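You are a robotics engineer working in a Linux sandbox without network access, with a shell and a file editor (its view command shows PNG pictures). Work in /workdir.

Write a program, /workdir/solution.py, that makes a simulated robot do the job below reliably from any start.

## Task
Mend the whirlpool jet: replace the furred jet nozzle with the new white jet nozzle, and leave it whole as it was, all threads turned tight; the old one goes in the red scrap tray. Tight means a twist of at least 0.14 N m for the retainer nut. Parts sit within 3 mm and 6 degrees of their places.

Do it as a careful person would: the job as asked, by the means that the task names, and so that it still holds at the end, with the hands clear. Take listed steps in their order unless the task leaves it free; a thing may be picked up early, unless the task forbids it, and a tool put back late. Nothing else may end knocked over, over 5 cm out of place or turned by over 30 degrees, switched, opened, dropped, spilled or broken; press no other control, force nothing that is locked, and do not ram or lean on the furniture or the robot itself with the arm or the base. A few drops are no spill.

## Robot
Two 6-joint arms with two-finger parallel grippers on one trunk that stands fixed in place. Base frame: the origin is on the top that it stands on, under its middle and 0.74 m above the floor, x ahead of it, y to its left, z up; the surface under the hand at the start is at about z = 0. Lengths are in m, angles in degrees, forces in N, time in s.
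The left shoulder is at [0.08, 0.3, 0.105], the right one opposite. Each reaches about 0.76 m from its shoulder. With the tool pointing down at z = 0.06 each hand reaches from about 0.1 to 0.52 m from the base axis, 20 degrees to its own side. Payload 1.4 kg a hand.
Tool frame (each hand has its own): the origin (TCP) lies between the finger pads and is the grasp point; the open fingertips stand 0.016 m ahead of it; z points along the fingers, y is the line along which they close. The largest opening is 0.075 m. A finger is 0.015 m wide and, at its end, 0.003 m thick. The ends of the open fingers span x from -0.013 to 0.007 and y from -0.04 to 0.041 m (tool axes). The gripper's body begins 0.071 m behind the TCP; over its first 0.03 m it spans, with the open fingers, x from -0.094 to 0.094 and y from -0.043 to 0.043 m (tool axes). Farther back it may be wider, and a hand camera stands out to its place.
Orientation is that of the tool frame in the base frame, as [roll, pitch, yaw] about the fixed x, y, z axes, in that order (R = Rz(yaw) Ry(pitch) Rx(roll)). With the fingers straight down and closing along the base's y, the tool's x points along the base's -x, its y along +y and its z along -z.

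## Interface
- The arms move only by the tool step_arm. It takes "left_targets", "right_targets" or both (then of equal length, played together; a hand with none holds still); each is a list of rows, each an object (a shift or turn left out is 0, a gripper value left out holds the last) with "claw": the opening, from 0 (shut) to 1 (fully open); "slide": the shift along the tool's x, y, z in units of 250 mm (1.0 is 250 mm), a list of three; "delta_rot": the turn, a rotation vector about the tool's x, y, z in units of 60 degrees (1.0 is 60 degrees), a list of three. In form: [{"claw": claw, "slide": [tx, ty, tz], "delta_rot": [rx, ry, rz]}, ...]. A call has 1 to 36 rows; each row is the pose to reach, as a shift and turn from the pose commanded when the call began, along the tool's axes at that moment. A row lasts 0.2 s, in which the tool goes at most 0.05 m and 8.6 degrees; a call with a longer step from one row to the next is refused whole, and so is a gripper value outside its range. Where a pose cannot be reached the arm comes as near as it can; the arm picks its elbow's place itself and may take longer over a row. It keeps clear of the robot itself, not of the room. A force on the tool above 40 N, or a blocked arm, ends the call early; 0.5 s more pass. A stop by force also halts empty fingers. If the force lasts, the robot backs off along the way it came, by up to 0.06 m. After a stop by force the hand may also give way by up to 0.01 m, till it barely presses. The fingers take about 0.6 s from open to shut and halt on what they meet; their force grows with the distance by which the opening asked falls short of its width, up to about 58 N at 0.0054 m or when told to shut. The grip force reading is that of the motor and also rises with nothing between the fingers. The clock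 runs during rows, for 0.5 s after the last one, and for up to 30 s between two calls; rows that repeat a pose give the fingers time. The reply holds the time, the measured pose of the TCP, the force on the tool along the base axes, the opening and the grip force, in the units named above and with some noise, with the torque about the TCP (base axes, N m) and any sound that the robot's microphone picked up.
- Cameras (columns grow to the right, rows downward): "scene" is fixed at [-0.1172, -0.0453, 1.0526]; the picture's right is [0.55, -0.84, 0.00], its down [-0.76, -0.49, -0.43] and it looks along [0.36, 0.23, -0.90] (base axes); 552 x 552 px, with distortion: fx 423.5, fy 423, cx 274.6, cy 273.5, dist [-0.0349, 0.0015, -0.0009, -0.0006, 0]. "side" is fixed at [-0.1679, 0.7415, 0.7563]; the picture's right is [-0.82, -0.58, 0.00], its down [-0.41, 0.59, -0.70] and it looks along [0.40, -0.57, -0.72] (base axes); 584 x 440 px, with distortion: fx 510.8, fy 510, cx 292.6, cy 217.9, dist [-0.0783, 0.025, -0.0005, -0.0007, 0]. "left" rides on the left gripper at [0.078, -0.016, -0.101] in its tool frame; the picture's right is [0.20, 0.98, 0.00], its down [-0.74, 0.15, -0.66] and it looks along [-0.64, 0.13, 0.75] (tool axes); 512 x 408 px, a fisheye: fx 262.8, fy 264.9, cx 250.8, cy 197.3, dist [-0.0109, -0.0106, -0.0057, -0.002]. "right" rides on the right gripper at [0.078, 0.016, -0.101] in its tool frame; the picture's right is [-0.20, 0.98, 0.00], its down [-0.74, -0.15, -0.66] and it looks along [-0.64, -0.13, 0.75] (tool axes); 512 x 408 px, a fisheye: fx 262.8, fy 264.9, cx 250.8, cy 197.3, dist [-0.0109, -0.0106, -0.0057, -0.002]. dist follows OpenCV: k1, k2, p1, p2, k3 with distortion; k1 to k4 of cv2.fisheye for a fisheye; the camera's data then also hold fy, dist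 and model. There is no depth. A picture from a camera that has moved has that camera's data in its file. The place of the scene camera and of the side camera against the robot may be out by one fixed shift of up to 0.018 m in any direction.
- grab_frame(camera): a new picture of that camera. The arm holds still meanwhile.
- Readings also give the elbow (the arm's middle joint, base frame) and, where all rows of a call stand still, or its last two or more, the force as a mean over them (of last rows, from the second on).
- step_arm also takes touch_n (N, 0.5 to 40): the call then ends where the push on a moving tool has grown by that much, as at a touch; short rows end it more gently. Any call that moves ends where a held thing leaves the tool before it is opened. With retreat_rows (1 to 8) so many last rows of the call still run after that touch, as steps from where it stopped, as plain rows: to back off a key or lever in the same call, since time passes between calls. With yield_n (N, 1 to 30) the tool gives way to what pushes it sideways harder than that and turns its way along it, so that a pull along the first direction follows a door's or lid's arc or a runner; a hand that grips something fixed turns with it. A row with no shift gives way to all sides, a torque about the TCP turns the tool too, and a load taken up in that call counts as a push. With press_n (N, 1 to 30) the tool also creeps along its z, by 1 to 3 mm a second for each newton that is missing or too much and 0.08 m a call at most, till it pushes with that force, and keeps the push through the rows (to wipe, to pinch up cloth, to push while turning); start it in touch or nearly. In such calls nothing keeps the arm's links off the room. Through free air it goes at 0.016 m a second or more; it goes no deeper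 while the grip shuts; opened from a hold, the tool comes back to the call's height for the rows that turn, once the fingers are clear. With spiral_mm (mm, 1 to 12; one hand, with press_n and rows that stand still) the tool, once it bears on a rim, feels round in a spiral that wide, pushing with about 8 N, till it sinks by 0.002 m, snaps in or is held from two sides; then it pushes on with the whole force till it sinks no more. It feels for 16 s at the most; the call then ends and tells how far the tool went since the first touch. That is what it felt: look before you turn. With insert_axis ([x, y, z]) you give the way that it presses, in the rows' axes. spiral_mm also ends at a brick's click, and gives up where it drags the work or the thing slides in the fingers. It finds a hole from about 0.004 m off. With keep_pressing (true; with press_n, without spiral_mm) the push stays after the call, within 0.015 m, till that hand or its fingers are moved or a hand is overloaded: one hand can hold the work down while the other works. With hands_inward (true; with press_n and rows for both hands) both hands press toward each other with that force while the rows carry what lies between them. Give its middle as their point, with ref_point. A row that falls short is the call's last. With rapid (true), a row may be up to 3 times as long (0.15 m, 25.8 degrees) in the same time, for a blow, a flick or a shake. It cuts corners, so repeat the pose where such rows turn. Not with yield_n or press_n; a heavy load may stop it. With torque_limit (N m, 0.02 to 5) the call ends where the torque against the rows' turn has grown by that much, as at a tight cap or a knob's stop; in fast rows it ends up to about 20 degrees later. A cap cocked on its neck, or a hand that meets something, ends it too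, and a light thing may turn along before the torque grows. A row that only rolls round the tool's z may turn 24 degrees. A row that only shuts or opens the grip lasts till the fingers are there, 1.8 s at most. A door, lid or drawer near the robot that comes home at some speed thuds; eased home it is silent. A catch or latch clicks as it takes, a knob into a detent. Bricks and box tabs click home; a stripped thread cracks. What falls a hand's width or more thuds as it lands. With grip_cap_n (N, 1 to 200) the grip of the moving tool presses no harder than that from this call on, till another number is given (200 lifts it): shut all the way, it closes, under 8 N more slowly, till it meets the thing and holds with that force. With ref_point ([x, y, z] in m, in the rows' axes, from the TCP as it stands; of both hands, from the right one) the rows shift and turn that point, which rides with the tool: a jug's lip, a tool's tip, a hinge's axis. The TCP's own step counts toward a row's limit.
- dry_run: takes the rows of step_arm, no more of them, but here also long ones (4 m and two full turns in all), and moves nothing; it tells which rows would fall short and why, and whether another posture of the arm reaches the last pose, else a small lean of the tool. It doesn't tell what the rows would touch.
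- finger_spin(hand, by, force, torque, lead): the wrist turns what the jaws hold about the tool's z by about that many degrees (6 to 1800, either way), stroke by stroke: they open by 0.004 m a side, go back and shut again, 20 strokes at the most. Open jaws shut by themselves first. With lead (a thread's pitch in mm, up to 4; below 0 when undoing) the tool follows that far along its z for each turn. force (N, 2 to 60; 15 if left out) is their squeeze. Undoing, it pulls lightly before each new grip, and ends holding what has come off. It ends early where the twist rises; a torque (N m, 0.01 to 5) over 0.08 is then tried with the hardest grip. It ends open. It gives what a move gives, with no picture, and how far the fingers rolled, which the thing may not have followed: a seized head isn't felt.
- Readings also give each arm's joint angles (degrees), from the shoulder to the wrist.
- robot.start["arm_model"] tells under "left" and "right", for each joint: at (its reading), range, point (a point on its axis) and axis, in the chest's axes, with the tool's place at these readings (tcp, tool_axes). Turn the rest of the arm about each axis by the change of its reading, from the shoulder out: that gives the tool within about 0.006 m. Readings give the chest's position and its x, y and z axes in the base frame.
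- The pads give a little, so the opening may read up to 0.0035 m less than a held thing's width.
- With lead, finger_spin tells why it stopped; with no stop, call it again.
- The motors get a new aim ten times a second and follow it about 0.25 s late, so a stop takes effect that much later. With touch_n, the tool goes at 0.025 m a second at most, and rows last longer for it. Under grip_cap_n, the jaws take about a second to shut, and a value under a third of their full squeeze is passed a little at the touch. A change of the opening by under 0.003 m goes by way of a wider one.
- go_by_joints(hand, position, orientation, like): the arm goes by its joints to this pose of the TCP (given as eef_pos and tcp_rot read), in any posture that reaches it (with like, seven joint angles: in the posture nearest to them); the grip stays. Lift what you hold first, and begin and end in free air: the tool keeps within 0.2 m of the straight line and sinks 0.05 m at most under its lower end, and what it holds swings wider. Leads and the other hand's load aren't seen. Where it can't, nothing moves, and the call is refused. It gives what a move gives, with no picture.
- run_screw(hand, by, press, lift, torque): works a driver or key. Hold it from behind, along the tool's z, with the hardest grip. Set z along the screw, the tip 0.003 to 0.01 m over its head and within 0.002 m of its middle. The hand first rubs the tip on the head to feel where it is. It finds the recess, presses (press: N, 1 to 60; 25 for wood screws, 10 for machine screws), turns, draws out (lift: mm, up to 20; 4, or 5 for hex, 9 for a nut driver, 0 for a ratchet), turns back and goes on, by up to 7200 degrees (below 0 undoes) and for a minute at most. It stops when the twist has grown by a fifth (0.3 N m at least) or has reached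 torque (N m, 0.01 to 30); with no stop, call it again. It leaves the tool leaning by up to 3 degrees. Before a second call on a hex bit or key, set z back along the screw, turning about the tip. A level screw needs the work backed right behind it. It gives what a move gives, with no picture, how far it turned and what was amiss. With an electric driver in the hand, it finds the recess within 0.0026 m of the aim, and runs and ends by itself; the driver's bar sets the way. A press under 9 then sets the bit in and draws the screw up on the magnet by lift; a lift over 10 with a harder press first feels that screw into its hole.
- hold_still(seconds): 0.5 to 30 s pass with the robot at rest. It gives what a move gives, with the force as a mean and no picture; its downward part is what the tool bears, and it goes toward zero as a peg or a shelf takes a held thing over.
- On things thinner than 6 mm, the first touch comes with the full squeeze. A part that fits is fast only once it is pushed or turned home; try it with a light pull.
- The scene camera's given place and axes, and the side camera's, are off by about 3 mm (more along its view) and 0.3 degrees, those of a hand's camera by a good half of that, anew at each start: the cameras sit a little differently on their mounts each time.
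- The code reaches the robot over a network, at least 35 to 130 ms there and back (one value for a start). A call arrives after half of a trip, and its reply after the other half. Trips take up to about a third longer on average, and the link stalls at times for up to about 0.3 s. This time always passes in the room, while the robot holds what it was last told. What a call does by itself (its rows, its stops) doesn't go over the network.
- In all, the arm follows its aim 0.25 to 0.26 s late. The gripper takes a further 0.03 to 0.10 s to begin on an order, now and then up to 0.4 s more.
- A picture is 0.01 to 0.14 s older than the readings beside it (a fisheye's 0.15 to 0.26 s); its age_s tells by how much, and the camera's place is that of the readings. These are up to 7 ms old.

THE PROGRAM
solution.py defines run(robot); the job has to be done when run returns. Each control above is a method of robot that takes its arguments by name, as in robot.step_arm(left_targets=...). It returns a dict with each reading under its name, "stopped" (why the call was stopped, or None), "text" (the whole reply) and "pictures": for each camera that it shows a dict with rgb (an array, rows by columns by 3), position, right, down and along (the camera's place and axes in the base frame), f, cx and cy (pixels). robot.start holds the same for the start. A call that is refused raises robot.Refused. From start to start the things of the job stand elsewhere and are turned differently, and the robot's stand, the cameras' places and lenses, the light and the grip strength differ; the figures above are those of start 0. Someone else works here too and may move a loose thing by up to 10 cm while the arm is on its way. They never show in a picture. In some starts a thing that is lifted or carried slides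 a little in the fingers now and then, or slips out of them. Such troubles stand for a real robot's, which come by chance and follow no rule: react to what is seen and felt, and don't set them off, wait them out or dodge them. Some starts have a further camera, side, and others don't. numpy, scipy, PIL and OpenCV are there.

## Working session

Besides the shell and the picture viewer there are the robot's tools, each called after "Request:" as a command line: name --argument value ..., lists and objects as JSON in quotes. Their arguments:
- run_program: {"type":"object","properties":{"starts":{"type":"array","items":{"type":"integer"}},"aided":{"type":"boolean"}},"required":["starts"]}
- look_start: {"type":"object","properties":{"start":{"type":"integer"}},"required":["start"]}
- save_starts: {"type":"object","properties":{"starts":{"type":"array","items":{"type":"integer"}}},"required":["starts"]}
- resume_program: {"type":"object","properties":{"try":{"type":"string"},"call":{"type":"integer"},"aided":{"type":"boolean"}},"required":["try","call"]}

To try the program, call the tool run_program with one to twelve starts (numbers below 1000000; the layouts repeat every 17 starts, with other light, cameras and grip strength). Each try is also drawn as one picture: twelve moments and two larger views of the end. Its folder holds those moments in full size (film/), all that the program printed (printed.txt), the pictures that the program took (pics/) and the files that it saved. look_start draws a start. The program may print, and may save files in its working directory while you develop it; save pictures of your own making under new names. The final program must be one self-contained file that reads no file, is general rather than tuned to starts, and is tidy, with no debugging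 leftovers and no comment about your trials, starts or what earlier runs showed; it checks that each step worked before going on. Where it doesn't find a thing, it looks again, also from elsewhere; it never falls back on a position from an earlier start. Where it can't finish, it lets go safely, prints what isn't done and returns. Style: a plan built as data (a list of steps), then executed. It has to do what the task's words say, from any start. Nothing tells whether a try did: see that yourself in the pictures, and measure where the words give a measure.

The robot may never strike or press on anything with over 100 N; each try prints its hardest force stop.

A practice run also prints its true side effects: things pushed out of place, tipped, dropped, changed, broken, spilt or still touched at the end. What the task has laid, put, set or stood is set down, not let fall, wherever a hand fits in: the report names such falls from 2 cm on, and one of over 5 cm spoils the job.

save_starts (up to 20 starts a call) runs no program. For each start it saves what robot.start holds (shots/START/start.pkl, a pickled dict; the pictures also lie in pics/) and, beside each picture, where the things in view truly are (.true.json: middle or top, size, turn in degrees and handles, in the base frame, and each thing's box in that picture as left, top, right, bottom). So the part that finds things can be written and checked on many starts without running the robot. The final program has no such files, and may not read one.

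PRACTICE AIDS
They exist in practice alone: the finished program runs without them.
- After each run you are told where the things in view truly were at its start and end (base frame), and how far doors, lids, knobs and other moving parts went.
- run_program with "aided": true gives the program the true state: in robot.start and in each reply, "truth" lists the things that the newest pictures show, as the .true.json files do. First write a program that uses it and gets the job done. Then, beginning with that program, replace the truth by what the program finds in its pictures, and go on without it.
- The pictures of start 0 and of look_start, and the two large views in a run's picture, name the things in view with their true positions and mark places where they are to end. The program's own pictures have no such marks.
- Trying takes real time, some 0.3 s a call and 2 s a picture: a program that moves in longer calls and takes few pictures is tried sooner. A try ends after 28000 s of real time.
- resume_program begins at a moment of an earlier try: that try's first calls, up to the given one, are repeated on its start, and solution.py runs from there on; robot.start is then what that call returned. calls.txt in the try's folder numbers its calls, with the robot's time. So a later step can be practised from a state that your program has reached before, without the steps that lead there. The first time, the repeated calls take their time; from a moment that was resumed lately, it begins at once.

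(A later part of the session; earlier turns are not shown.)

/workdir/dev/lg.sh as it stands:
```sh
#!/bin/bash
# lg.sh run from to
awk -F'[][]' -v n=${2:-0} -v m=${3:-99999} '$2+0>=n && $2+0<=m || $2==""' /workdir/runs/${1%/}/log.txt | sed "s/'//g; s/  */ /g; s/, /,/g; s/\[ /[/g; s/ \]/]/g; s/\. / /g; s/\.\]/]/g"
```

```bash
cd /workdir && dev/lg.sh 028_start48 300 440 | cut -c1-210
```

```text
[300] mv t355 n7 <[280 135.2 109.2] z[0.5 -1.3] y143> lag [-1.3 0.4 -0.1 -0.5 0.7 0.1] F [0.7 -0.6 2.6] Tz -0.04 w 14.0 
[302] mv t357 n6 <[280.7 135.2 107.4] z[1.3 -1.7] y143> lag [-1.4 -0.9 -0.1 -0.4 0.5 0.1] F [4.2 -3.4 1.8] Tz -0.02 w 14.0 
[304] mv t359 n7 <[280.8 134.8 101.9] z[0.8 -1.4] y143> lag [-1.3 0.6 0.3 -0.8 0.6 0.1] F [0.8 -0.7 4.4] Tz 0.04 w 14.0 
[306] mv t361 n6 <[280.9 134.8 102.1] z[0.9 -1.5] y143> lag [-1.3 -0.3 1 -1.5 0.6 -0] F [4.2 -3.4 6.2] Tz 0.00 w 14.0 
[306] lower () -> -0.00142
[307] mv t362 n2 <[279.9 134.1 102.4] z[0.9 -1.5] y142> lag [-1 -0.2 -0.7 -0.3 0.6 0.1] F [0.4 -0.7 1.7] Tz -0.04 w 14.0 
[308] mv t363 n3 <[279.9 134.1 102.4] z[0.9 -1.5] y142> lag [-1 -0.2 -0.7 -0.3 0.6 0] F [0.8 0.3 0.7] Tz -0.04 w 31.9 
[310] mv t365 n6 <[279.6 134.4 123.1] z[0.6 -1.2] y142> lag [-0.8 -0.5 -1.1 -0.4 0.6 0.1] F [-1.9 2.8 -3.3] Tz -0.03 w 31.9 
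[311] look S[280 137 61]/-90/0 W[280 136 83]/143/0 N[233 -18 11]/-151/0 R[148 149 17]/-144/0 F[243 307 22]/-50/0 T[243 308 13]/-78/0
[311] jet <[280.3 135.2 56] z[-0 0.1] y-0> held 
[311] fit_part (white nozzle) -> (<[281.3 133.4 62.3] z[-0 0.1] y-38>,0.622)
[311] see_fitted (white nozzle) -> (0.482,1.2,0.0571)
[311] sits (white nozzle) -> True
[311] ===== screw the retainer nut on tight
[312] plan_grip (retainer nut) -> (<[230.7 -22.9 3.6] z[0 0] y-63>,<[0 0 20.5] z[0 0] y180>)
[316] mv t368 n5 <[278.7 133.7 131.9] z[0.6 -1.2] y142> lag [-0.9 -0.1 -1.5 -0 0.7 0.2] F [-3.3 3.6 -3.6] Tz -0.01 w 74.8 
[318] mv t371 n11 <[227.1 -27.1 133.4] z[-0.3 -0.8] y116> lag [-1 0.7 -0.7 -0.1 2 0.2] F [-4.4 8.7 -4.5] Tz -0.02 w 74.8 
[320] mv t373 n6 <[228.3 -25.2 81.9] z[-0.2 -0.4] y117> lag [-1.4 -1.3 -0.5 0.2 1.9 -0.2] F [3 -8 1.2] Tz 0.00 w 74.8 
[321] look S[280 137 61]/-90/0 W[280 136 83]/143/0 N[233 -18 11]/-151/0 R[148 149 17]/-144/0 F[243 307 22]/-50/0
[321] fit_part (retainer nut) -> (<[233.2 -21.3 3.1] z[-0.2 -0.3] y-0>,0.708)
[321] confirm (retainer nut) -> True
[322] plan_grip (retainer nut) -> (<[233.2 -21.3 3.1] z[0 0] y-63>,<[0 0 20.5] z[0 0] y180>)
[325] mv t375 n5 <[227.7 -20 81.3] z[-0.8 0.6] y117> lag [-1.6 -1.3 -0.2 -0.8 1.2 0] F [3.2 -8 2] Tz -0.02 w 67.9 
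[327] mv t377 n7 <[227 -18.9 49.1] z[-0.6 0.6] y117> lag [-1.7 1.2 -0.8 -1.1 1.9 -0.1] F [-0.2 -0.7 2.5] Tz -0.02 w 67.9 
[328] look S[280 137 61]/-90/0 W[280 136 83]/143/0 N[233 -18 11]/-151/0 R[148 149 17]/-144/0 F[243 307 22]/-50/0
[328] fit_part (retainer nut) -> (<[232 -21.4 2.7] z[0 -0.3] y0>,0.741)
[330] mv t379 n5 <[227.9 -21.1 50.8] z[-0.4 0.1] y117> lag [-1.6 0.1 -1.7 -1.2 1 0.2] F [-2 4 -2.7] Tz -0.05 w 67.9 
[332] mv t381 n5 <[227.8 -21.4 50.5] z[-0.4 0.1] y117> lag [-1.7 1.2 -1.7 -1.3 0.8 0] F [-3.7 7 -1.2] Tz -0.07 w 67.9 
[334] mv t383 n9 <[227 -20.7 23.3] z[-0.5 0] y117> lag [-1.7 1.4 -0.6 -1 0.9 0] F [-0.7 -0.6 2.5] Tz -0.05 w 67.9 
[336] mv t385 n5 <[228.5 -22.6 23.1] z[-0.2 0.1] y117> lag [-1.6 1.1 -1.6 -0.6 1.8 -0] F [-2.7 5.4 -0.4] Tz -0.03 w 67.9 
[338] mv t386 n5 <[228.5 -23 24] z[-0.4 0] y117> lag [-1.6 -0 -1.5 -0.7 1 0.1] F [-2.6 5.3 -2.3] Tz -0.04 w 67.9 
[340] mv t388 n5 <[227.6 -21.7 22.8] z[-0.5 0.2] y117> lag [-1.7 -0 -0.1 -1.2 0.8 0] F [1.7 -3.6 0.9] Tz -0.04 w 67.9 
[341] mv t390 n5 <[227.6 -21.5 22.5] z[-0.5 0.2] y117> lag [-1.7 -0 -0.2 -1.1 0.8 -0.1] F [2.2 -4.9 1.9] Tz -0.06 w 48.1 
[343] mv t393 n8 <[224.2 -19.7 51.9] z[-0.9 1.1] y117> lag [-1.2 -1.5 -1.4 -0.9 0.8 0.2] F [0.1 0.8 -3.6] Tz -0.05 w 48.1 
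[344] look S[280 137 61]/-90/0 W[280 136 83]/143/0 N[227 -17 39]/-151/1 R[148 149 17]/-144/0 F[243 307 22]/-50/0
[344] fit_part (retainer nut) -> (<[228.6 -24.3 22.8] z[0.4 -1.6] y-63>,0.373)
[344] fit_part (retainer nut) -> (<[231.6 -29.5 22.1] z[-3.9 7.4] y-63>,0.328)
[344] fit_part (retainer nut) -> (<[227.9 -22.6 21.5] z[4.9 -10.6] y-63>,0.261)
[344] fit_part (retainer nut) -> (<[229.1 -24 28.4] z[-8.7 17.3] y-63>,0.279)
[344] fit_part (retainer nut) -> (<[226.9 -20.1 20.3] z[8.9 -18.3] y-63>,0.244)
[344] fit_part (retainer nut) -> (<[230.5 -27.1 27.6] z[-12.5 24.8] y-63>,0.219)
[344] fit_part (retainer nut) -> (<[225.2 -16.2 23.6] z[12.8 -25.9] y-63>,0.215)
[344] in_hand <[-2.1 4.2 19.7] z[0.4 -0.3] y180>
[347] mv t396 n8 <[224.2 -22.8 135.1] z[-0.2 -0.5] y116> lag [-0.9 0.9 -1.1 0.1 1 0.4] F [-3.3 8.5 -4.4] Tz -0.02 w 48.1 
[349] mv t401 n22 <[284.2 130.8 135.8] z[0.7 -0.3] y-123> lag [-1.4 -1.3 0.3 -1 0.2 -0.4] F [4.9 -3.7 2.9] Tz 0.06 w 48.1 
[350] look S[280 137 61]/-90/0 W[280 136 83]/143/0 N[283 132 128]/-30/1 R[148 149 17]/-144/0 F[243 307 22]/-50/0 T[243 308 13]/-78/0
[350] fit_part (retainer nut) -> (<[285.2 138.2 106.4] z[-0.6 -0.3] y58>,0.285)
[350] fit_part (retainer nut) -> (<[287.7 142.3 108.2] z[-5.7 -8.3] y58>,0.285)
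[350] fit_part (retainer nut) -> (<[284.5 136.5 105.8] z[4.5 7.4] y58>,0.306)
[350] fit_part (retainer nut) -> (<[284.5 137.7 113.2] z[-11.2 -16.8] y58>,0.268)
[350] fit_part (retainer nut) -> (<[282.7 134.6 103.8] z[9.9 16.3] y58>,0.25)
[350] fit_part (retainer nut) -> (<[293.8 152.2 104.8] z[-15.9 -24.4] y58>,0.199)
[350] fit_part (retainer nut) -> (<[280.5 130.6 107.2] z[14.8 23.7] y57>,0.215)
[350] in_hand <[-2.1 4.2 19.7] z[0.4 -0.3] y180>
[350] jet <[281.3 136.7 55.4] z[-0.4 -0.2] y-0> held <[0.9 -1.4 60.6] z[-0.2 0] y58>
[352] mv t405 n12 <[283.4 131.4 113.5] z[0.8 -0.3] y-123> lag [-1.4 -0.3 -0 -0.8 0.7 0.5] F [1 -1.8 1.8] Tz 0.04 w 48.1 
[353] look S[280 137 61]/-90/0 W[280 136 83]/143/0 N[283 132 106]/-30/1 R[148 149 17]/-144/0 F[243 307 22]/-50/0 T[243 308 13]/-78/0
[353] fit_part (retainer nut) -> (<[283.9 137.5 91.1] z[-1.1 -1] y57>,0.255)
[353] fit_part (retainer nut) -> (<[287.2 142.9 86.3] z[-5.8 -8.3] y57>,0.292)
[353] fit_part (retainer nut) -> (<[283.9 137.6 84] z[4.5 7.3] y57>,0.238)
[353] fit_part (retainer nut) -> (<[283.9 137.8 78] z[-11.2 -16.5] y58>,0.181)
[353] fit_part (retainer nut) -> (<[281.8 134.1 83.3] z[9.8 15.3] y57>,0.301)
[353] fit_part (retainer nut) -> (<[291.8 150.5 84.6] z[-16.1 -24.2] y58>,0.198)
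[353] fit_part (retainer nut) -> (<[279.8 131.3 85.7] z[15 23.6] y57>,0.2)
[353] in_hand <[-2.1 4.2 19.7] z[0.4 -0.3] y180>
[353] jet <[280.9 137.2 55.2] z[-0.4 -0.2] y-0> held <[0.5 -1.2 39] z[-0.3 -0] y57>
[355] mv t408 n6 <[282.7 131.9 108.8] z[0.8 -0.3] y-124> lag [-1.4 -0.2 -0 -0.8 0.8 0.7] F [2.1 -2.4 2.4] Tz 0.05 w 48.1 
[356] look S[280 137 61]/-90/0 W[280 136 83]/143/0 N[282 133 101]/-31/1 R[148 149 17]/-144/0 F[243 307 22]/-50/0 T[243 308 13]/-78/0
[356] fit_part (retainer nut) -> (<[282.8 137.8 86.6] z[-0.8 -0.5] y57>,0.185)
[356] fit_part (retainer nut) -> (<[286.7 143.6 81.2] z[-5.8 -8] y57>,0.273)
[356] fit_part (retainer nut) -> (<[283.5 138.5 78.7] z[4.7 7.6] y56>,0.235)
[356] fit_part (retainer nut) -> (<[283.4 138.9 86.4] z[-11.7 -16.8] y57>,0.233)
[356] fit_part (retainer nut) -> (<[281 134.8 78.4] z[10.1 15.6] y56>,0.279)
[356] fit_part (retainer nut) -> (<[293.6 153.9 76.6] z[-16.4 -24.1] y57>,0.238)
[356] fit_part (retainer nut) -> (<[278.8 131 80.1] z[15.5 23.4] y56>,0.208)
[356] in_hand <[-2.1 4.2 19.7] z[0.4 -0.3] y180>
[356] jet <[281.1 137.1 55.1] z[-0.6 -0.3] y-0> held <[-0.2 -0.4 34.1] z[-0 0.1] y57>
[358] mv t411 n6 <[282.4 132.1 104.2] z[0.8 -0.3] y-124> lag [-1.3 -0.2 -0.1 -0.8 0.8 1.3] F [2.5 -1.5 2.6] Tz -0.04 w 48.1 
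[359] look S[280 137 61]/-90/0 W[280 136 83]/143/0 N[282 133 96]/-31/1 R[148 149 17]/-144/0 F[243 307 22]/-50/0 T[243 308 13]/-78/0
[359] fit_part (retainer nut) -> (<[282.6 138 81.5] z[-1.4 -1.5] y57>,0.255)
[359] fit_part (retainer nut) -> (<[286.2 144 76.2] z[-5.7 -7.9] y57>,0.307)
[359] fit_part (retainer nut) -> (<[282.6 137.9 83.6] z[4.8 7.9] y57>,0.258)
[359] fit_part (retainer nut) -> (<[288.7 147.8 75.2] z[-11.3 -16.3] y57>,0.197)
[359] fit_part (retainer nut) -> (<[282.2 138.5 85.5] z[10.4 16.3] y56>,0.203)
[359] fit_part (retainer nut) -> (<[292.2 153.3 73.3] z[-16.4 -24] y57>,0.238)
[359] fit_part (retainer nut) -> (<[277.8 130.8 77.4] z[15.3 23.4] y56>,0.217)
[359] in_hand <[-2.1 4.2 19.7] z[0.4 -0.3] y180>
[359] jet <[280.9 136.8 55.1] z[-0.5 -0.3] y-0> held <[-0.7 -0.2 29.5] z[-0.1 0.1] y57>
[361] mv t414 n7 <[282.4 131.4 101.7] z[0.4 -0.2] y-123> lag [-1.4 0.8 0.7 -1.6 0.8 1] F [1.2 -0.8 6.3] Tz -0.08 w 48.1 
[363] mv t416 n7 <[281.9 131.3 101.8] z[0.9 -0.7] y-124> lag [-1.3 0.5 1 -2 1 0.1] F [3.5 -2.4 8.5] Tz 0.03 w 48.1 
[363] lower () -> 0.013
[365] mv t420 n16 <[282.8 131.1 101.7] z[0 -0.3] y-123> lag [-1.4 1 -0.8 -1.4 0.8 -0.3] F [-5.6 2.6 0.5] Tz 0.03 w 48.1 
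[367] mv t424 n16 <[281.5 131.2 101.4] z[0.1 -0.4] y-123> lag [-1.5 1.3 -1.2 -1.5 0.9 -0.1] F [-6.2 2.7 0.8] Tz 0.07 w 48.1 
[369] mv t427 n16 <[281.8 130.9 101.3] z[-0.1 -0.1] y-124> lag [-1.4 1.1 -1 -1.8 1 0] F [-6.3 3.2 0.8] Tz 0.07 w 48.1 
[371] mv t431 n16 <[281.3 130.1 101.3] z[-0.6 -0.4] y-124> lag [-1.4 1.1 -1 -2 1.3 0.1] F [-6.9 2 0.5] Tz 0.11 w 48.1 
[371] rub () -> False
[371] screw the retainer nut on tight: the retainer nut does not go into its place
[372] mv t432 n2 <[280.1 129 102] z[-0.7 -0.5] y-124> lag [-1.1 -0.1 -0.7 -0.6 0.9 -0] F [-1.2 -0.7 0.9] Tz 0.01 w 48.1 
[374] mv t434 n7 <[278.4 129.8 134.2] z[-1.2 -0.1] y-124> lag [-0.9 -0.4 -1.5 -0.5 0.8 0.2] F [-3.1 2.1 -4.4] Tz 0.03 w 48.1 
[374] ===== screw the retainer nut on tight
[377] mv t436 n5 <[282.6 132.7 136] z[1.4 -0.2] y-123> lag [-1.3 -0.8 -0.1 -0.7 1.3 0.8] F [5.3 -3.2 3] Tz -0.11 w 48.1 
[378] look S[281 137 61]/-90/0 W[281 136 83]/144/0 N[282 133 128]/-31/2 R[148 149 17]/-144/0 F[243 307 22]/-50/0 T[243 308 13]/-78/0
[378] fit_part (retainer nut) -> (<[284.7 140.5 106.7] z[-0.9 -0.2] y57>,0.338)
[378] fit_part (retainer nut) -> (<[286.9 144.5 108.6] z[-6.3 -8.2] y57>,0.313)
[378] fit_part (retainer nut) -> (<[283.7 139.1 105.5] z[4 7.5] y57>,0.251)
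[378] fit_part (retainer nut) -> (<[283.7 140 113.6] z[-12.1 -17] y58>,0.276)
[378] fit_part (retainer nut) -> (<[281.6 136.3 104.8] z[9.4 15.6] y57>,0.229)
[378] fit_part (retainer nut) -> (<[292.3 153.7 106.7] z[-16.9 -24.2] y58>,0.229)
[378] fit_part (retainer nut) -> (<[279.5 132.9 107.6] z[14.5 23.3] y56>,0.225)
[378] in_hand <[-2.1 4.2 19.7] z[0.4 -0.3] y180>
[378] jet <[281.8 137.5 55] z[-0.5 -0.3] y-0> held <[-0.5 0.2 61.4] z[-0.8 -0] y57>
[380] mv t440 n12 <[282.4 131.3 111.3] z[0.1 -0.1] y-123> lag [-1.5 0.6 -0.1 -0.7 -0 0] F [0 -0.9 2.8] Tz 0.00 w 48.1 
[381] look S[281 137 61]/-90/0 W[281 136 83]/144/0 N[282 133 104]/-31/1 R[148 149 17]/-144/0 F[243 307 22]/-50/0 T[243 308 13]/-78/0
[381] fit_part (retainer nut) -> (<[282.7 137.7 88.5] z[-0.3 -1] y57>,0.255)
[381] fit_part (retainer nut) -> (<[286 142.9 84] z[-5.1 -8.3] y57>,0.316)
[381] fit_part (retainer nut) -> (<[282 136.1 83.2] z[5.7 7.8] y57>,0.248)
[381] fit_part (retainer nut) -> (<[283 138.3 74.9] z[-10.7 -16.8] y57>,0.222)
[381] fit_part (retainer nut) -> (<[280.7 134.7 80.3] z[10.5 15.2] y57>,0.293)
[381] fit_part (retainer nut) -> (<[290.7 150.7 81.8] z[-15.7 -24.3] y57>,0.182)
[381] fit_part (retainer nut) -> (<[278.3 131.6 79.7] z[16.3 24.4] y57>,0.216)
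[381] in_hand <[-2.1 4.2 19.7] z[0.4 -0.3] y180>
[381] jet <[280.8 136.8 54.9] z[-0.5 -0.3] y-0> held <[-0.5 -0.6 36.8] z[0.5 -0.1] y57>
[383] mv t443 n5 <[282.5 131.6 109.6] z[0.6 -0.3] y-123> lag [-1.4 -1.2 0.2 -1 0.6 -0.1] F [5 -3.3 2.2] Tz 0.01 w 48.1 
[384] look S[281 137 61]/-90/0 W[281 136 83]/144/0 N[282 133 102]/-31/1 R[148 149 17]/-144/0 F[243 307 22]/-50/0 T[243 308 13]/-78/0
[384] fit_part (retainer nut) -> (<[282.7 137.6 86.9] z[-1.2 -1.4] y57>,0.228)
[384] fit_part (retainer nut) -> (<[286.2 143.1 82] z[-5.4 -7.8] y57>,0.294)
[384] fit_part (retainer nut) -> (<[282.4 136.4 81.2] z[5 7.9] y57>,0.253)
[384] fit_part (retainer nut) -> (<[288.5 146.8 78.7] z[-11.1 -16.5] y57>,0.146)
[384] fit_part (retainer nut) -> (<[280.9 134.8 78.5] z[10.1 15.7] y57>,0.279)
[384] fit_part (retainer nut) -> (<[290.8 151.2 79.9] z[-16.2 -24.1] y58>,0.179)
[384] fit_part (retainer nut) -> (<[278.4 130.5 80.9] z[15.3 23.5] y57>,0.266)
[384] in_hand <[-2.1 4.2 19.7] z[0.4 -0.3] y180>
[384] jet <[281 136.9 55.2] z[-0.2 -0.2] y-0> held <[-0.6 -0.7 34.6] z[-0.3 0] y57>
[386] mv t446 n6 <[281.8 131.9 102.2] z[0 0.1] y-123> lag [-1.5 0.6 -0.2 -0.8 0.6 -0] F [-0.1 -0.7 2.4] Tz 0.01 w 48.1 
[387] look S[281 137 61]/-90/0 W[281 136 83]/144/0 N[281 133 95]/-31/1 R[148 149 17]/-144/0 F[243 307 22]/-50/0 T[243 308 13]/-78/0
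[387] fit_part (retainer nut) -> (<[282.2 139.1 78.9] z[-0.1 -0.8] y57>,0.219)
[387] fit_part (retainer nut) -> (<[285.3 144.1 74.5] z[-5 -8.4] y57>,0.317)
[387] fit_part (retainer nut) -> (<[282 138.4 81.5] z[5.5 7.7] y57>,0.267)
[387] fit_part (retainer nut) -> (<[281.8 139.1 80.2] z[-10.7 -17] y57>,0.234)
[387] fit_part (retainer nut) -> (<[282.8 140.4 82.1] z[11.1 16.3] y57>,0.325)
[387] fit_part (retainer nut) -> (<[292 154.1 70.3] z[-15.5 -24.5] y57>,0.261)
[387] fit_part (retainer nut) -> (<[279.2 134.5 76.6] z[15.8 23.4] y57>,0.207)
[387] in_hand <[-2.1 4.2 19.7] z[0.4 -0.3] y180>
[387] jet <[280.7 137 54.8] z[-0.1 -0.1] y-0> held <[-1.4 -0.3 27.9] z[0.2 -0.4] y57>
[389] mv t449 n8 <[281.6 132.7 113.6] z[0.3 -0.1] y-123> lag [-1.3 -1.2 -1.6 -0.1 0.7 -0] F [-0.8 -0.1 -4.4] Tz 0.03 w 48.1 
[390] look S[281 137 61]/-90/0 W[281 136 83]/144/0 N[281 133 106]/-31/1 R[148 149 17]/-144/0 F[243 307 22]/-50/0 T[243 308 13]/-78/0
[390] fit_part (retainer nut) -> (<[281.9 139.1 90.5] z[-0.7 -1.3] y57>,0.228)
[390] fit_part (retainer nut) -> (<[285.1 144.3 85.9] z[-5.1 -8.2] y57>,0.321)
[390] fit_part (retainer nut) -> (<[281.9 139.2 83.1] z[5 7.3] y57>,0.247)
[390] fit_part (retainer nut) -> (<[282.1 139.8 76.7] z[-10.8 -16.7] y57>,0.233)
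[390] fit_part (retainer nut) -> (<[279.6 135.2 83.4] z[10.4 15.3] y57>,0.31)
[390] fit_part (retainer nut) -> (<[291.8 154.5 81.6] z[-15.7 -24.5] y57>,0.251)
[390] fit_part (retainer nut) -> (<[277.3 132.9 81.4] z[15.8 24] y57>,0.237)
[390] in_hand <[-2.1 4.2 19.7] z[0.4 -0.3] y180>
[390] jet <[280.9 137.3 55.5] z[-0.5 -0.4] y-0> held <[-1.4 0.2 38.3] z[0.4 -0.1] y57>
[392] mv t452 n6 <[282.1 132.1 108.7] z[0.4 -0.2] y-123> lag [-1.4 -0.3 -0 -0.8 0.7 -0.1] F [2.6 -2.3 2.7] Tz 0.03 w 48.1 
[393] look S[281 137 61]/-90/0 W[281 136 83]/144/0 N[281 133 101]/-31/1 R[148 149 17]/-144/0 F[243 307 22]/-50/0 T[243 308 13]/-78/0
[393] fit_part (retainer nut) -> (<[282.9 139.1 85.2] z[-0.8 -1.1] y57>,0.231)
[393] fit_part (retainer nut) -> (<[285.9 144 80.9] z[-5.5 -8.2] y57>,0.286)
[393] fit_part (retainer nut) -> (<[282.7 138.5 78.9] z[4.8 7.4] y57>,0.264)
[393] fit_part (retainer nut) -> (<[288.5 148 79.9] z[-10.9 -16.5] y57>,0.185)
[393] fit_part (retainer nut) -> (<[280.6 135.6 77.5] z[10.2 15.7] y57>,0.325)
[393] fit_part (retainer nut) -> (<[290.6 151.6 79.1] z[-16 -24.2] y57>,0.215)
[393] fit_part (retainer nut) -> (<[278.3 131.8 79.8] z[15.5 23.6] y57>,0.203)
[393] in_hand <[-2.1 4.2 19.7] z[0.4 -0.3] y180>
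[393] jet <[281.1 137.1 55.2] z[-0.8 -0.4] y-0> held <[-0.7 -0 33.8] z[0.4 0.2] y57>
[395] mv t454 n6 <[281.2 131.3 104.3] z[0.5 -0.3] y-123> lag [-1.3 -0.2 -0.1 -0.8 0.7 -0.1] F [2.8 -1.4 2.4] Tz 0.02 w 48.1 
[396] look S[281 137 61]/-90/0 W[281 136 83]/144/0 N[282 133 97]/-31/1 R[148 149 17]/-144/0 F[243 307 22]/-50/0 T[243 308 13]/-78/0
[396] fit_part (retainer nut) -> (<[282.1 138.5 81.3] z[-0.6 -0.5] y57>,0.189)
[396] fit_part (retainer nut) -> (<[285.3 143.5 76.8] z[-5.4 -7.9] y57>,0.292)
[396] fit_part (retainer nut) -> (<[282.2 138.2 83.4] z[5.1 8.1] y57>,0.254)
[396] fit_part (retainer nut) -> (<[287.3 146.6 74.3] z[-11 -16.4] y57>,0.137)
[396] fit_part (retainer nut) -> (<[282.1 138.8 85.4] z[10.5 16.3] y57>,0.243)
[396] fit_part (retainer nut) -> (<[291.4 153 73.8] z[-16.1 -24.2] y57>,0.235)
[396] fit_part (retainer nut) -> (<[277.3 131.1 78.3] z[15.8 24.2] y57>,0.208)
[396] in_hand <[-2.1 4.2 19.7] z[0.4 -0.3] y180>
[396] jet <[280.3 136.5 55.1] z[-0.4 -0.2] y-0> held <[-0.9 -0.2 29.9] z[0 0] y57>
[398] mv t457 n7 <[282.1 131.6 101.5] z[0.5 -0.3] y-123> lag [-1.3 0.8 0.4 -1.3 0.7 -0.1] F [-1.4 0.2 4.2] Tz 0.07 w 48.1 
[400] mv t459 n7 <[281.8 131.2 101.6] z[0.8 -0.5] y-123> lag [-1.3 0.3 1 -2 0.9 0.1] F [3.9 -2.5 8.4] Tz 0.04 w 48.1 
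[400] lower () -> 0.0128
[402] mv t463 n16 <[282.3 131.2 101.6] z[0.5 -0.3] y-123> lag [-1.4 1.1 -1 -1.2 0.7 0.1] F [-5.2 3 0.7] Tz 0.05 w 48.1 
[404] mv t467 n16 <[282.1 131 101.6] z[0.5 -0.3] y-123> lag [-1.4 1.3 -1.2 -1.2 0.7 -0.3] F [-5.9 3.4 0.7] Tz 0.05 w 48.1 
[406] mv t471 n16 <[281.1 130.4 101.6] z[0.2 -0.3] y-124> lag [-1.6 1.3 -1.3 -1.5 0.8 -0.2] F [-6 2.6 0.3] Tz 0.09 w 48.1 
[408] mv t475 n16 <[280.4 128.8 101.4] z[-0.4 -0.5] y-124> lag [-1.7 1 -1.1 -1.8 1.2 -0.1] F [-6.8 2 0.8] Tz 0.10 w 48.1 
[408] rub () -> False
[408] screw the retainer nut on tight: the retainer nut does not go into its place
[409] mv t476 n2 <[279.4 127.7 101.9] z[-0.5 -0.6] y-124> lag [-1.1 -0.2 -0.7 -0.5 0.8 0.1] F [-0.6 0.2 0.2] Tz -0.01 w 48.1 
[411] mv t478 n7 <[277.8 127.9 134.5] z[-0.9 -0.3] y-124> lag [-1 -0.4 -1.5 -0.4 0.7 0.1] F [-1.8 1.8 -3.3] Tz 0.07 w 48.1 
[411] ===== screw the retainer nut on tight
[414] mv t480 n5 <[281.5 132.2 136.1] z[1 -0.1] y-124> lag [-1.4 -1 0.1 -0.9 1.2 0.6] F [4.5 -3.9 3] Tz -0.08 w 48.1 
[415] look S[281 136 61]/-90/0 W[281 136 83]/144/0 N[280 133 128]/-31/2 R[148 149 17]/-144/0 F[243 307 22]/-50/0 T[243 308 13]/-78/0
[415] fit_part (retainer nut) -> (<[283 139.8 107.4] z[-1 -0.8] y57>,0.279)
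[415] fit_part (retainer nut) -> (<[285.3 143.9 109] z[-6.1 -8.3] y57>,0.294)
[415] fit_part (retainer nut) -> (<[282.1 138.7 106] z[4.3 7] y56>,0.276)
[415] fit_part (retainer nut) -> (<[282 139.3 113.9] z[-11.9 -16.9] y57>,0.252)
[415] fit_part (retainer nut) -> (<[280.2 136 104.9] z[9.9 15.6] y56>,0.215)
[415] fit_part (retainer nut) -> (<[291.8 153.8 105.1] z[-16.7 -24.2] y57>,0.251)
[415] fit_part (retainer nut) -> (<[277.9 132.5 107.8] z[15.1 23.2] y56>,0.203)
[415] in_hand <[-2.1 4.2 19.7] z[0.4 -0.3] y180>
[415] jet <[281.7 137.8 55.7] z[-0.5 -0.3] y-0> held <[-1.9 -0.5 61] z[-0.4 -0.2] y57>
[417] mv t483 n12 <[281.9 132.6 112.7] z[0.5 0.1] y-123> lag [-1.4 0.6 -0.2 -0.8 0.7 0.9] F [0.1 -0.4 2.6] Tz -0.06 w 48.1 
[418] look S[281 136 61]/-90/0 W[281 136 83]/144/0 N[281 134 105]/-31/2 R[148 149 17]/-144/0 F[243 307 22]/-50/0 T[243 308 13]/-78/0
[418] fit_part (retainer nut) -> (<[281.9 138.4 90.7] z[-0.7 -1.1] y57>,0.203)
[418] fit_part (retainer nut) -> (<[285.7 144.4 85.3] z[-5.4 -8.4] y57>,0.28)
[418] fit_part (retainer nut) -> (<[282.4 138.8 83.4] z[4.6 6.9] y57>,0.271)
[418] fit_part (retainer nut) -> (<[282.9 140.2 76] z[-11.1 -16.9] y57>,0.159)
[418] fit_part (retainer nut) -> (<[280.1 135.1 83] z[10.3 15.2] y57>,0.336)
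[418] fit_part (retainer nut) -> (<[291.3 153.3 84] z[-16.1 -24.5] y57>,0.182)
[418] fit_part (retainer nut) -> (<[277.5 132.6 81.4] z[15.6 23.8] y57>,0.242)
[418] in_hand <[-2.1 4.2 19.7] z[0.4 -0.3] y180>
[418] jet <[280.9 137.1 54.9] z[-0.5 -0.3] y-0> held <[-0.8 0.5 38.3] z[0.1 -0.3] y57>
[420] mv t486 n6 <[281.9 131.9 107.8] z[0.7 -0] y-124> lag [-1.1 -0.3 -0.1 -0.8 0.6 0] F [2.6 -1.9 2.6] Tz 0.08 w 48.1 
[421] look S[281 136 61]/-90/0 W[281 136 83]/144/0 N[282 134 100]/-31/2 R[148 149 17]/-144/0 F[243 307 22]/-50/0 T[243 308 13]/-78/0
[421] fit_part (retainer nut) -> (<[282.1 138.2 85.5] z[-1 -1.1] y57>,0.186)
[421] fit_part (retainer nut) -> (<[285.7 143.9 80] z[-5.6 -8.1] y57>,0.293)
[421] fit_part (retainer nut) -> (<[282 137.7 76.4] z[4.9 7.7] y57>,0.216)
[421] fit_part (retainer nut) -> (<[283.5 140.6 76.9] z[-11.4 -16.9] y57>,0.183)
[421] fit_part (retainer nut) -> (<[280.2 134.8 77.7] z[10.3 15.5] y57>,0.289)
[421] fit_part (retainer nut) -> (<[290.4 151.3 78.9] z[-16.3 -24.3] y57>,0.193)
[421] fit_part (retainer nut) -> (<[277.7 131.4 79.7] z[15.4 23.3] y57>,0.226)
[421] in_hand <[-2.1 4.2 19.7] z[0.4 -0.3] y180>
[421] jet <[280.6 136.5 55.3] z[-0.6 -0.3] y-0> held <[-0.5 0.4 33] z[0.1 -0.2] y57>
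[423] mv t489 n6 <[281.7 130.9 105.7] z[0.8 -0.1] y-124> lag [-1.2 -0.3 0.2 -1.1 0.6 -0.1] F [2.4 -1 2.4] Tz 0.02 w 48.1 
[424] look S[281 136 61]/-90/0 W[281 136 83]/144/0 N[282 133 98]/-31/2 R[148 149 17]/-144/0 F[243 307 22]/-50/0 T[243 308 13]/-78/0
[424] fit_part (retainer nut) -> (<[282 137.3 83.1] z[-1.2 -1.3] y57>,0.197)
[424] fit_part (retainer nut) -> (<[285.6 142.7 78.4] z[-5.7 -8.2] y57>,0.308)
[424] fit_part (retainer nut) -> (<[281.7 136.5 76.7] z[4.9 7.5] y57>,0.22)
[424] fit_part (retainer nut) -> (<[287.6 145.6 76] z[-11.4 -16.9] y57>,0.155)
[424] fit_part (retainer nut) -> (<[281.6 137.2 87.6] z[10 15.5] y56>,0.256)
[424] fit_part (retainer nut) -> (<[292.4 153 73.8] z[-16.4 -24.2] y57>,0.237)
[424] fit_part (retainer nut) -> (<[278.3 131.4 77.4] z[15.2 23.1] y56>,0.263)
[424] in_hand <[-2.1 4.2 19.7] z[0.4 -0.3] y180>
[424] jet <[280.1 135.8 55.2] z[-0.6 -0.4] y-1> held <[-0.3 0.2 31] z[-0.1 -0] y57>
[426] mv t492 n7 <[281.7 130.7 101.5] z[0.8 -0.1] y-124> lag [-1.1 0.8 0.2 -1 0.6 -0.1] F [0.1 0.9 4.1] Tz 0.05 w 48.1 
[428] mv t494 n7 <[281.8 130.9 101.5] z[1 -0.2] y-124> lag [-1.3 0.2 0.9 -1.8 0.7 0.1] F [4.3 -1.9 7.6] Tz 0.03 w 48.1 
[428] lower () -> 0.0126
[430] mv t498 n16 <[281.6 130.4 101.6] z[0.8 -0.1] y-124> lag [-1.4 1.1 -1 -1.3 0.6 0.2] F [-3.9 2.6 1.2] Tz 0.00 w 48.1 
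[432] mv t502 n16 <[281.4 130.4 101.4] z[0.6 -0] y-124> lag [-1.3 1.2 -1.2 -1.4 0.7 -0.3] F [-4.5 2.6 0.9] Tz 0.10 w 48.1 
[434] mv t505 n16 <[281.1 130.3 101.4] z[0.2 0.2] y-124> lag [-1.5 1 -1 -1.8 0.6 0.1] F [-6.3 2.6 0.7] Tz 0.08 w 48.1 
[436] mv t509 n16 <[279.9 127.3 101.6] z[-0.1 -0.2] y-124> lag [-1.8 1.1 -1.1 -1.8 1.1 -0.3] F [-6.8 2 0.6] Tz 0.05 w 48.1 
[436] rub () -> False
[436] screw the retainer nut on tight: the retainer nut does not go into its place
[437] mv t510 n2 <[278.4 126 101.9] z[-0.1 -0.3] y-124> lag [-1.1 -0.1 -0.8 -0.5 0.7 0.1] F [-1.1 0.5 -0.3] Tz 0.03 w 48.1 
[439] mv t512 n7 <[277.1 126 133.4] z[-0.7 0.1] y-124> lag [-1 -0.6 -1.5 -0.4 0.6 0.2] F [-1.7 2.2 -4] Tz 0.02 w 48.1 
[439] ===== screw the retainer nut on tight
```

```bash
cd /workdir && cat src/p4_arm.py
```

```text
# ---------------------------------------------------------------- the arm

FINGER = millimetres((15.5, -6.5, 7, 3), (-8, -25, 8, 6.5), (-40, -66, 11, 22), (-62, -86, 11, 26))  # z, x, x, thickness
FINGER_EDGE = np.array(millimetres((7, 6.3, -7.7), (7, 2.3, 14.8), (6, 0, 15), (-6.2, 0, 14.5), (-28, 0, -15)))
PALM = millimetres((-94, 11), (-45, 45), (-100, -66))
WRIST = millimetres((-89, 1), (-45, 45), (-240, -100))
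BALL = np.vstack([circle(1, 0, 12)[0], circle(0.7, 0.7, 6)[0], circle(0.7, -0.7, 6)[0], Z, -Z])
PAD = 10 * MM           # the pads hold a part this far ahead of the TCP
FULL_OPENING = 75 * MM
OUT_OF_REACH = 'the arm cannot reach there'


def finger_pieces(opening):
    """The convex pieces of both fingers, as points on their surface."""
    pieces = []
    for side in (-1, 1):
        for near, far in zip(FINGER[:-1], FINGER[1:]):
            pieces.append(np.array([[x, side * (opening / 2 + y), z]
                                    for z, back, front, thickness in np.linspace(near, far, 5)
                                    for x in np.linspace(back, front, 4) for y in (0, thickness)]))
    return pieces


def finger_outline(opening):
    return joined([polyline((FINGER_EDGE + opening / 2 * Y) * [1, side, 1], 1.5 * MM) for side in (-1, 1)])


def box_points(box):
    return grid(*[np.linspace(low, high, 5) for low, high in box])


class Chain:
    """Kinematics of the six joints of one arm."""

    JOINTS = [0, 1, 3, 4, 5, 6]

    def __init__(self, start, hand):
        model, chest = start['arm_model'][hand], np.array(start['chest position'])
        self.home, self.limits, self.points, self.axes = (
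            np.array(model[key], float)[self.JOINTS] for key in ('at', 'range', 'point', 'axis'))
        self.points, self.axes = self.points + chest, unit(self.axes)
        self.tool = frame(model['tcp'] + chest, Rotation.from_matrix(np.array(model['tool_axes']).T).as_matrix())
        self.base = self.points[0] * [1, 1, 0]

    def links(self, joints):
        """The tool's pose, and a point and the direction of each joint's axis."""
        pose, points, axes = np.eye(4), [], []
        for point, axis, angle in zip(self.points, self.axes, joints - self.home):
            points.append(apply(pose, point))
            axes.append(pose[:3, :3] @ axis)
            rotation = turn(axis * angle)
            pose = pose @ frame(point - rotation @ point, rotation)
        return pose @ self.tool, np.array(points), np.array(axes)

    def pose(self, joints):
        return self.links(joints)[0]

    def corrected(self, offsets, lift):
        """The chain with its joints so far off their readings; where it starts, the tool's place is read rightly."""
        other = copy.copy(self)
        other.home = self.home - offsets
        shift = self.tool[:3, 3] + lift * Z - other.pose(self.home)[:3, 3]
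        other.points, other.tool, other.base = self.points + shift, shifted(self.tool, shift), self.base + shift * [1, 1, 0]
        return other

    def solve(self, goal, near=None):
        if near is None:
            near = self.home.copy()
            near[0] += self.axes[0, 2] * wrapped(heading(goal[:3, 3] - self.base) - heading(self.tool[:3, 3] - self.base))
        joints = np.array(near, float)
        for _ in range(50):
            pose, points, axes = self.links(joints)
            jacobian = np.r_[np.cross(axes, pose[:3, 3] - points).T, axes.T]
            miss = difference(pose, goal) * np.repeat([MM, np.pi / 180], 3)
            step = np.degrees(np.linalg.solve(jacobian.T @ jacobian + 1e-6 * np.eye(6), jacobian.T @ miss))
            joints += step / max(1, abs(step).max() / 20)
            if abs(step).max() < 1e-3:
                break
        return joints


class Arm:
    """One arm: its moves, with the joints' friction and the errors of their readings allowed for."""

    FRICTION = np.array([0.18, 0.8, 0.88, 0.38, 0.6, 0.6])     # by about so much a joint stays short of its aim
    SLOWNESS = np.array([0, 0, 0, 0.8, 0.8, 0.8])               # by so many rows the wrist trails the other joints
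    FINEST = np.array([0.09, 0.15, 0.08, 0.3, 0.35, 0.6])        # smaller corrections of a joint are not tried
    REST = 4                                                    # rows that the joints need to come to rest
    LIMIT_MARGIN = 2.5
    MOST_ROWS = 24

    def __init__(self, robot, hand):
        self.robot, self.hand = robot, hand
        self.chain = Chain(robot.start, hand)   # as the robot reckons it
        self.actual = self.chain                # as the hand's camera shows it
        self.base = self.chain.base
        self.joints = self.chain.home
        self.friction, self.sag = self.FRICTION.copy(), np.zeros(6)
        self.sounds = []
        self.read(robot.start)
        self.aim = self.joints.copy()
        self.opening = FULL_OPENING
        self.mount = self.given_mount = inverse(self.pose) @ View.given_pose(robot.start['pictures'][hand])

    def read(self, reply):
        self.reply = reply
        rotation = Rotation.from_euler('xyz', reply[self.hand + '_tcp_rot'], degrees=True).as_matrix()
        self.joints = self.chain.solve(frame(reply[self.hand + '_eef_pos'], rotation), self.joints)
        self.width = reply[self.hand + '_grip_width']
        self.sounds += [reply['heard']] if reply.get('heard') else []

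    @property
    def pose(self):
        return self.actual.pose(self.joints)

    @property
    def twist(self):
        return self.reply[self.hand + '_torque'][2]

    def bearing(self, place):
        return heading(place - self.actual.base)

    def leeway(self, joints):
        """How far the joints are from the nearest of their stops."""
        low, high = self.chain.limits.T
        return np.minimum(joints - low, high - joints).min()

    def within_reach(self, pose):
        joints = self.actual.solve(pose)
        return self.leeway(joints) > self.LIMIT_MARGIN and abs(difference(self.actual.pose(joints), pose)).max() < 0.5

    def eased(self, pose):
        """The pose, leaned as far as it takes to keep the wrist off its stop."""
        for _ in range(6):
            joints = self.actual.solve(pose)
            excess = joints[3] - (self.chain.limits[3, 1] - self.LIMIT_MARGIN - 0.5)
            if excess < 0.1:
                break
            axis = self.actual.links(joints)[2][3]
            pose = frame(pose[:3, 3], turn(-0.7 * excess * axis) @ pose[:3, :3])
        return pose

    def rows(self, path):
        """A path of the joints as rows for the robot; the turns run on past half a turn."""
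        back, rows, last = inverse(self.chain.pose(self.aim)), [], np.zeros(3)
        for joints in path:
            step = back @ self.chain.pose(joints)
            ways = np.array([turn_of(step), turn_of(step) - 360 * unit(turn_of(step))])
            last = ways[length(ways - last).argmin()]
            rows.append({'claw': self.opening / FULL_OPENING, 'slide': (step[:3, 3] / 0.25).tolist(),
                         'delta_rot': (last / 60).tolist()})
        return rows

    def falls_short(self, path):
        """The last row of this path of the joints that the robot would not reach; 0 if it reaches all."""
        text = self.robot.dry_run(**{self.hand + '_targets': self.rows(path)})['text']
        short = re.search(r'fall short: row ([\d, ]+)', text)
        return max(map(int, re.findall(r'\d+', short[1]))) if short else 0

    def keeps_off_itself(self, *poses):
        """Can the arm go from each of these poses to the next without meeting the robot?"""
        stations = [self.actual.solve(pose) for pose in poses]
        path = [stations[0]] + [joints for a, b in zip(stations[:-1], stations[1:]) for joints in np.linspace(a, b, 7)[1:]]
        lead_in = np.linspace(self.aim, stations[0], 5)[1:-1]
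        return self.falls_short([*lead_in, *path]) <= len(lead_in)

    def can_take(self, pose, rise, margin):
        """Can the tool take this pose, coming down from so far above, and stray from it toward the robot by a margin?"""
        above = self.eased(shifted(pose, rise * Z))
        astray = [shifted(pose, margin * (unit((middle - pose[:3, 3]) * [1, 1, 0]) - Z)) for middle in (0, self.base)]
        return self.within_reach(pose) and self.within_reach(above) and self.keeps_off_itself(above, pose, *astray)

    def play(self, path, **options):
        """Aim the joints along a path. Returns why the robot stopped early, if it did."""
        fine = [self.aim]
        for joints in path:
            step = difference(self.chain.pose(fine[-1]), self.chain.pose(joints))
            fine += list(np.linspace(fine[-1], joints, 2 + int(max(length(step[:3]) / 45, length(step[3:]) / 8.2)))[1:])
        for piece in batches(fine[1:], self.MOST_ROWS):
            self.read(self.robot.step_arm(**{self.hand + '_targets': self.rows(piece)}, **options))
            stopped = self.reply['stopped'] or ('out of reach' in self.reply['text'] and OUT_OF_REACH)
            if stopped:
                self.aim = self.joints.copy()
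                return stopped
            self.aim = piece[-1]
        return None

    def follow(self, path, free=True, **options):
        """Take the joints along a path, each aimed ahead by what holds it back; slowly where the robot itself is close."""
        if self.leeway(path[-1]) < 0:
            return OUT_OF_REACH
        before, (low, high) = self.joints, self.chain.limits.T
        for slowdown, ahead in ((1, True), (4, True), (4, False)):
            steps = np.repeat(np.diff([before, *path], axis=0), slowdown, axis=0) / slowdown
            sides = np.sign(steps) * (abs(steps) * len(steps) > self.FINEST)
            aims = before + np.cumsum(steps, axis=0) + ahead * (sides * self.friction + self.sag)
            aims = np.clip([*(aims + ahead * steps * self.SLOWNESS), aims[-1]], low + 1.5, high - 1.5)
            if not self.falls_short(aims[np.linspace(0, len(steps), min(len(aims), 36)).astype(int)]):
                break
        else:
            return OUT_OF_REACH
        stopped = self.play([*aims, *[aims[-1]] * (self.REST - 1)], **options)
        if free and ahead and not stopped:
            self.learn_friction(sides[-1], (self.joints - before) * sides[-1])
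        return stopped

    def learn_friction(self, sides, ways):
        """Joints that have moved freely show how far they stay short of their aims."""
        error = (self.aim - self.joints - sides * self.friction - self.sag) * (sides != 0)
        astray = (abs(error) > 0.7) & (ways > 0.2)
        self.aim = self.aim - error * astray
        error = np.clip(error, -0.4, 0.4) * (~astray & (ways < 3))
        self.sag = np.clip(self.sag + 0.25 * error, -0.8, 0.8)
        self.friction = np.clip(self.friction + 0.12 * error * sides, 0.5 * self.FRICTION, 1.6 * self.FRICTION)

    def through(self, poses, **options):
        """Take the tool through these poses. A wrist joint that would hardly move stays, and the others make up for it."""
        path = [self.joints]
        for pose in poses:
            path.append(self.actual.solve(pose, path[-1]))
        drift = np.array(path[1:]) - self.joints
        idle = (abs(drift).max(0) < self.FINEST) & (np.arange(6) >= 3)
        levers = self.levers()
        drift[:, :3] += np.linalg.solve(levers[:, :3], levers[:, idle] @ drift[:, idle].T).T
        return self.follow(self.joints + drift * ~idle, **options)

    def levers(self):
        """How far the tool goes for one degree of each joint."""
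        pose, points, axes = self.actual.links(self.joints)
        return np.radians(np.cross(axes, pose[:3, 3] - points).T)

    def line(self, goal, pace=25 * MM, **options):
        """Go straight to a pose, by pace in each row."""
        now = self.pose
        way = difference(now, goal)
        count = 1 + int(max(length(way[:3]) * MM / pace, length(way[3:]) / 7))
        return self.through([frame(now[:3, 3] + share * way[:3] * MM, turn(share * way[3:]) @ now[:3, :3])
                             for share in np.arange(1, count + 1) / count], **options)

    def swing(self, goal, pace):
        """Go to a pose with all joints turning evenly."""
        target, way = self.actual.solve(goal), difference(self.pose, goal)
        count = 1 + int(max(length(way[:3]) * MM / pace, abs(target - self.joints).max() / 7, length(way[3:]) / 7))
        return self.follow(np.linspace(self.joints, target, count + 1)[1:])

    def settle(self, goal, tolerance, tries=3):
        """Correct the tool's pose till it is that close to the goal; its height counts less."""
        for _ in range(tries):
            miss = difference(self.pose, goal)
            if length(miss[:3] * [1, 1, 0.5]) * MM < tolerance and length(miss[3:5]) < 0.8:
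                break
            self.through([goal])

    def relax(self):
        """Stop pushing on what the hand touches."""
        self.play([self.joints + self.sag] * 2)

    def set_fingers(self, opening, rows=3, **options):
        self.opening = opening
        self.play([self.aim] * rows, **options)

    def surface(self, opening):
        """Points on the hand, in the tool's frame."""
        camera = self.mount[:3, 3] + box_points([(-16 * MM, 16 * MM)] * 3)[::4]
        stalk = np.linspace(self.mount[:3, 3], [0, 0, -0.11], 5)
        return np.vstack([*finger_pieces(opening), box_points(PALM), box_points(WRIST), camera, stalk])

    def motor(self, pose):
        """Points on the wrist's motor, which stands out from the hand away from the arm's base."""
        wrist = apply(pose, np.mean(WRIST, axis=1))
        outward = unit((wrist - self.base) * [1, 1, 0])
        return np.vstack([wrist + reach * outward + 35 * MM * BALL for reach in (55 * MM, 100 * MM)])

    def look(self):
        """A picture of the hand's camera, with the hand masked."""
        picture = self.robot.grab_frame(camera=self.hand)['pictures'][self.hand]
        self.joints = self.chain.solve(View.given_pose(picture) @ inverse(self.given_mount), self.joints)
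        view, pose = View(picture, self.pose @ self.mount), self.pose
        for piece in [*finger_pieces(self.width), box_points(PALM), box_points(WRIST)]:
            view.hide(apply(pose, piece), 4)
        return view

    def hide_in(self, view):
        """Mask this arm in a picture of a fixed camera."""
        pose, points, _ = self.chain.links(self.chain.solve(self.pose, self.joints))
        knuckles = [self.base, *points[1:4], apply(pose, np.mean(WRIST, axis=1))]
        for a, b in zip(knuckles[:-1], knuckles[1:]):
            view.hide(np.vstack([a + 45 * MM * BALL, b + 45 * MM * BALL]), 1)
        view.hide(apply(pose, self.surface(self.width)), 2)
        view.hide(self.motor(pose), 1)

    def find_fingers(self, view):
        """How far the fingers show from where the camera's mount puts them, in the tool's frame; None if unclear."""
        bare = View(view.lens, self.mount)
        outline = finger_outline(FULL_OPENING)
        shifts = grid(span(5 * MM, 0.5 * MM), span(5 * MM, 0.5 * MM), span(4 * MM, MM))
        rough = frame(shifts[bare.edge_scores(*outline, shifts).argmax()])
        pose, share = bare.fit(lambda eye: outline, rough, np.array([2, 2, 2, 0.2, 0.2, 0.2]))
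        return pose[:3, 3] if share > 0.7 else None
```

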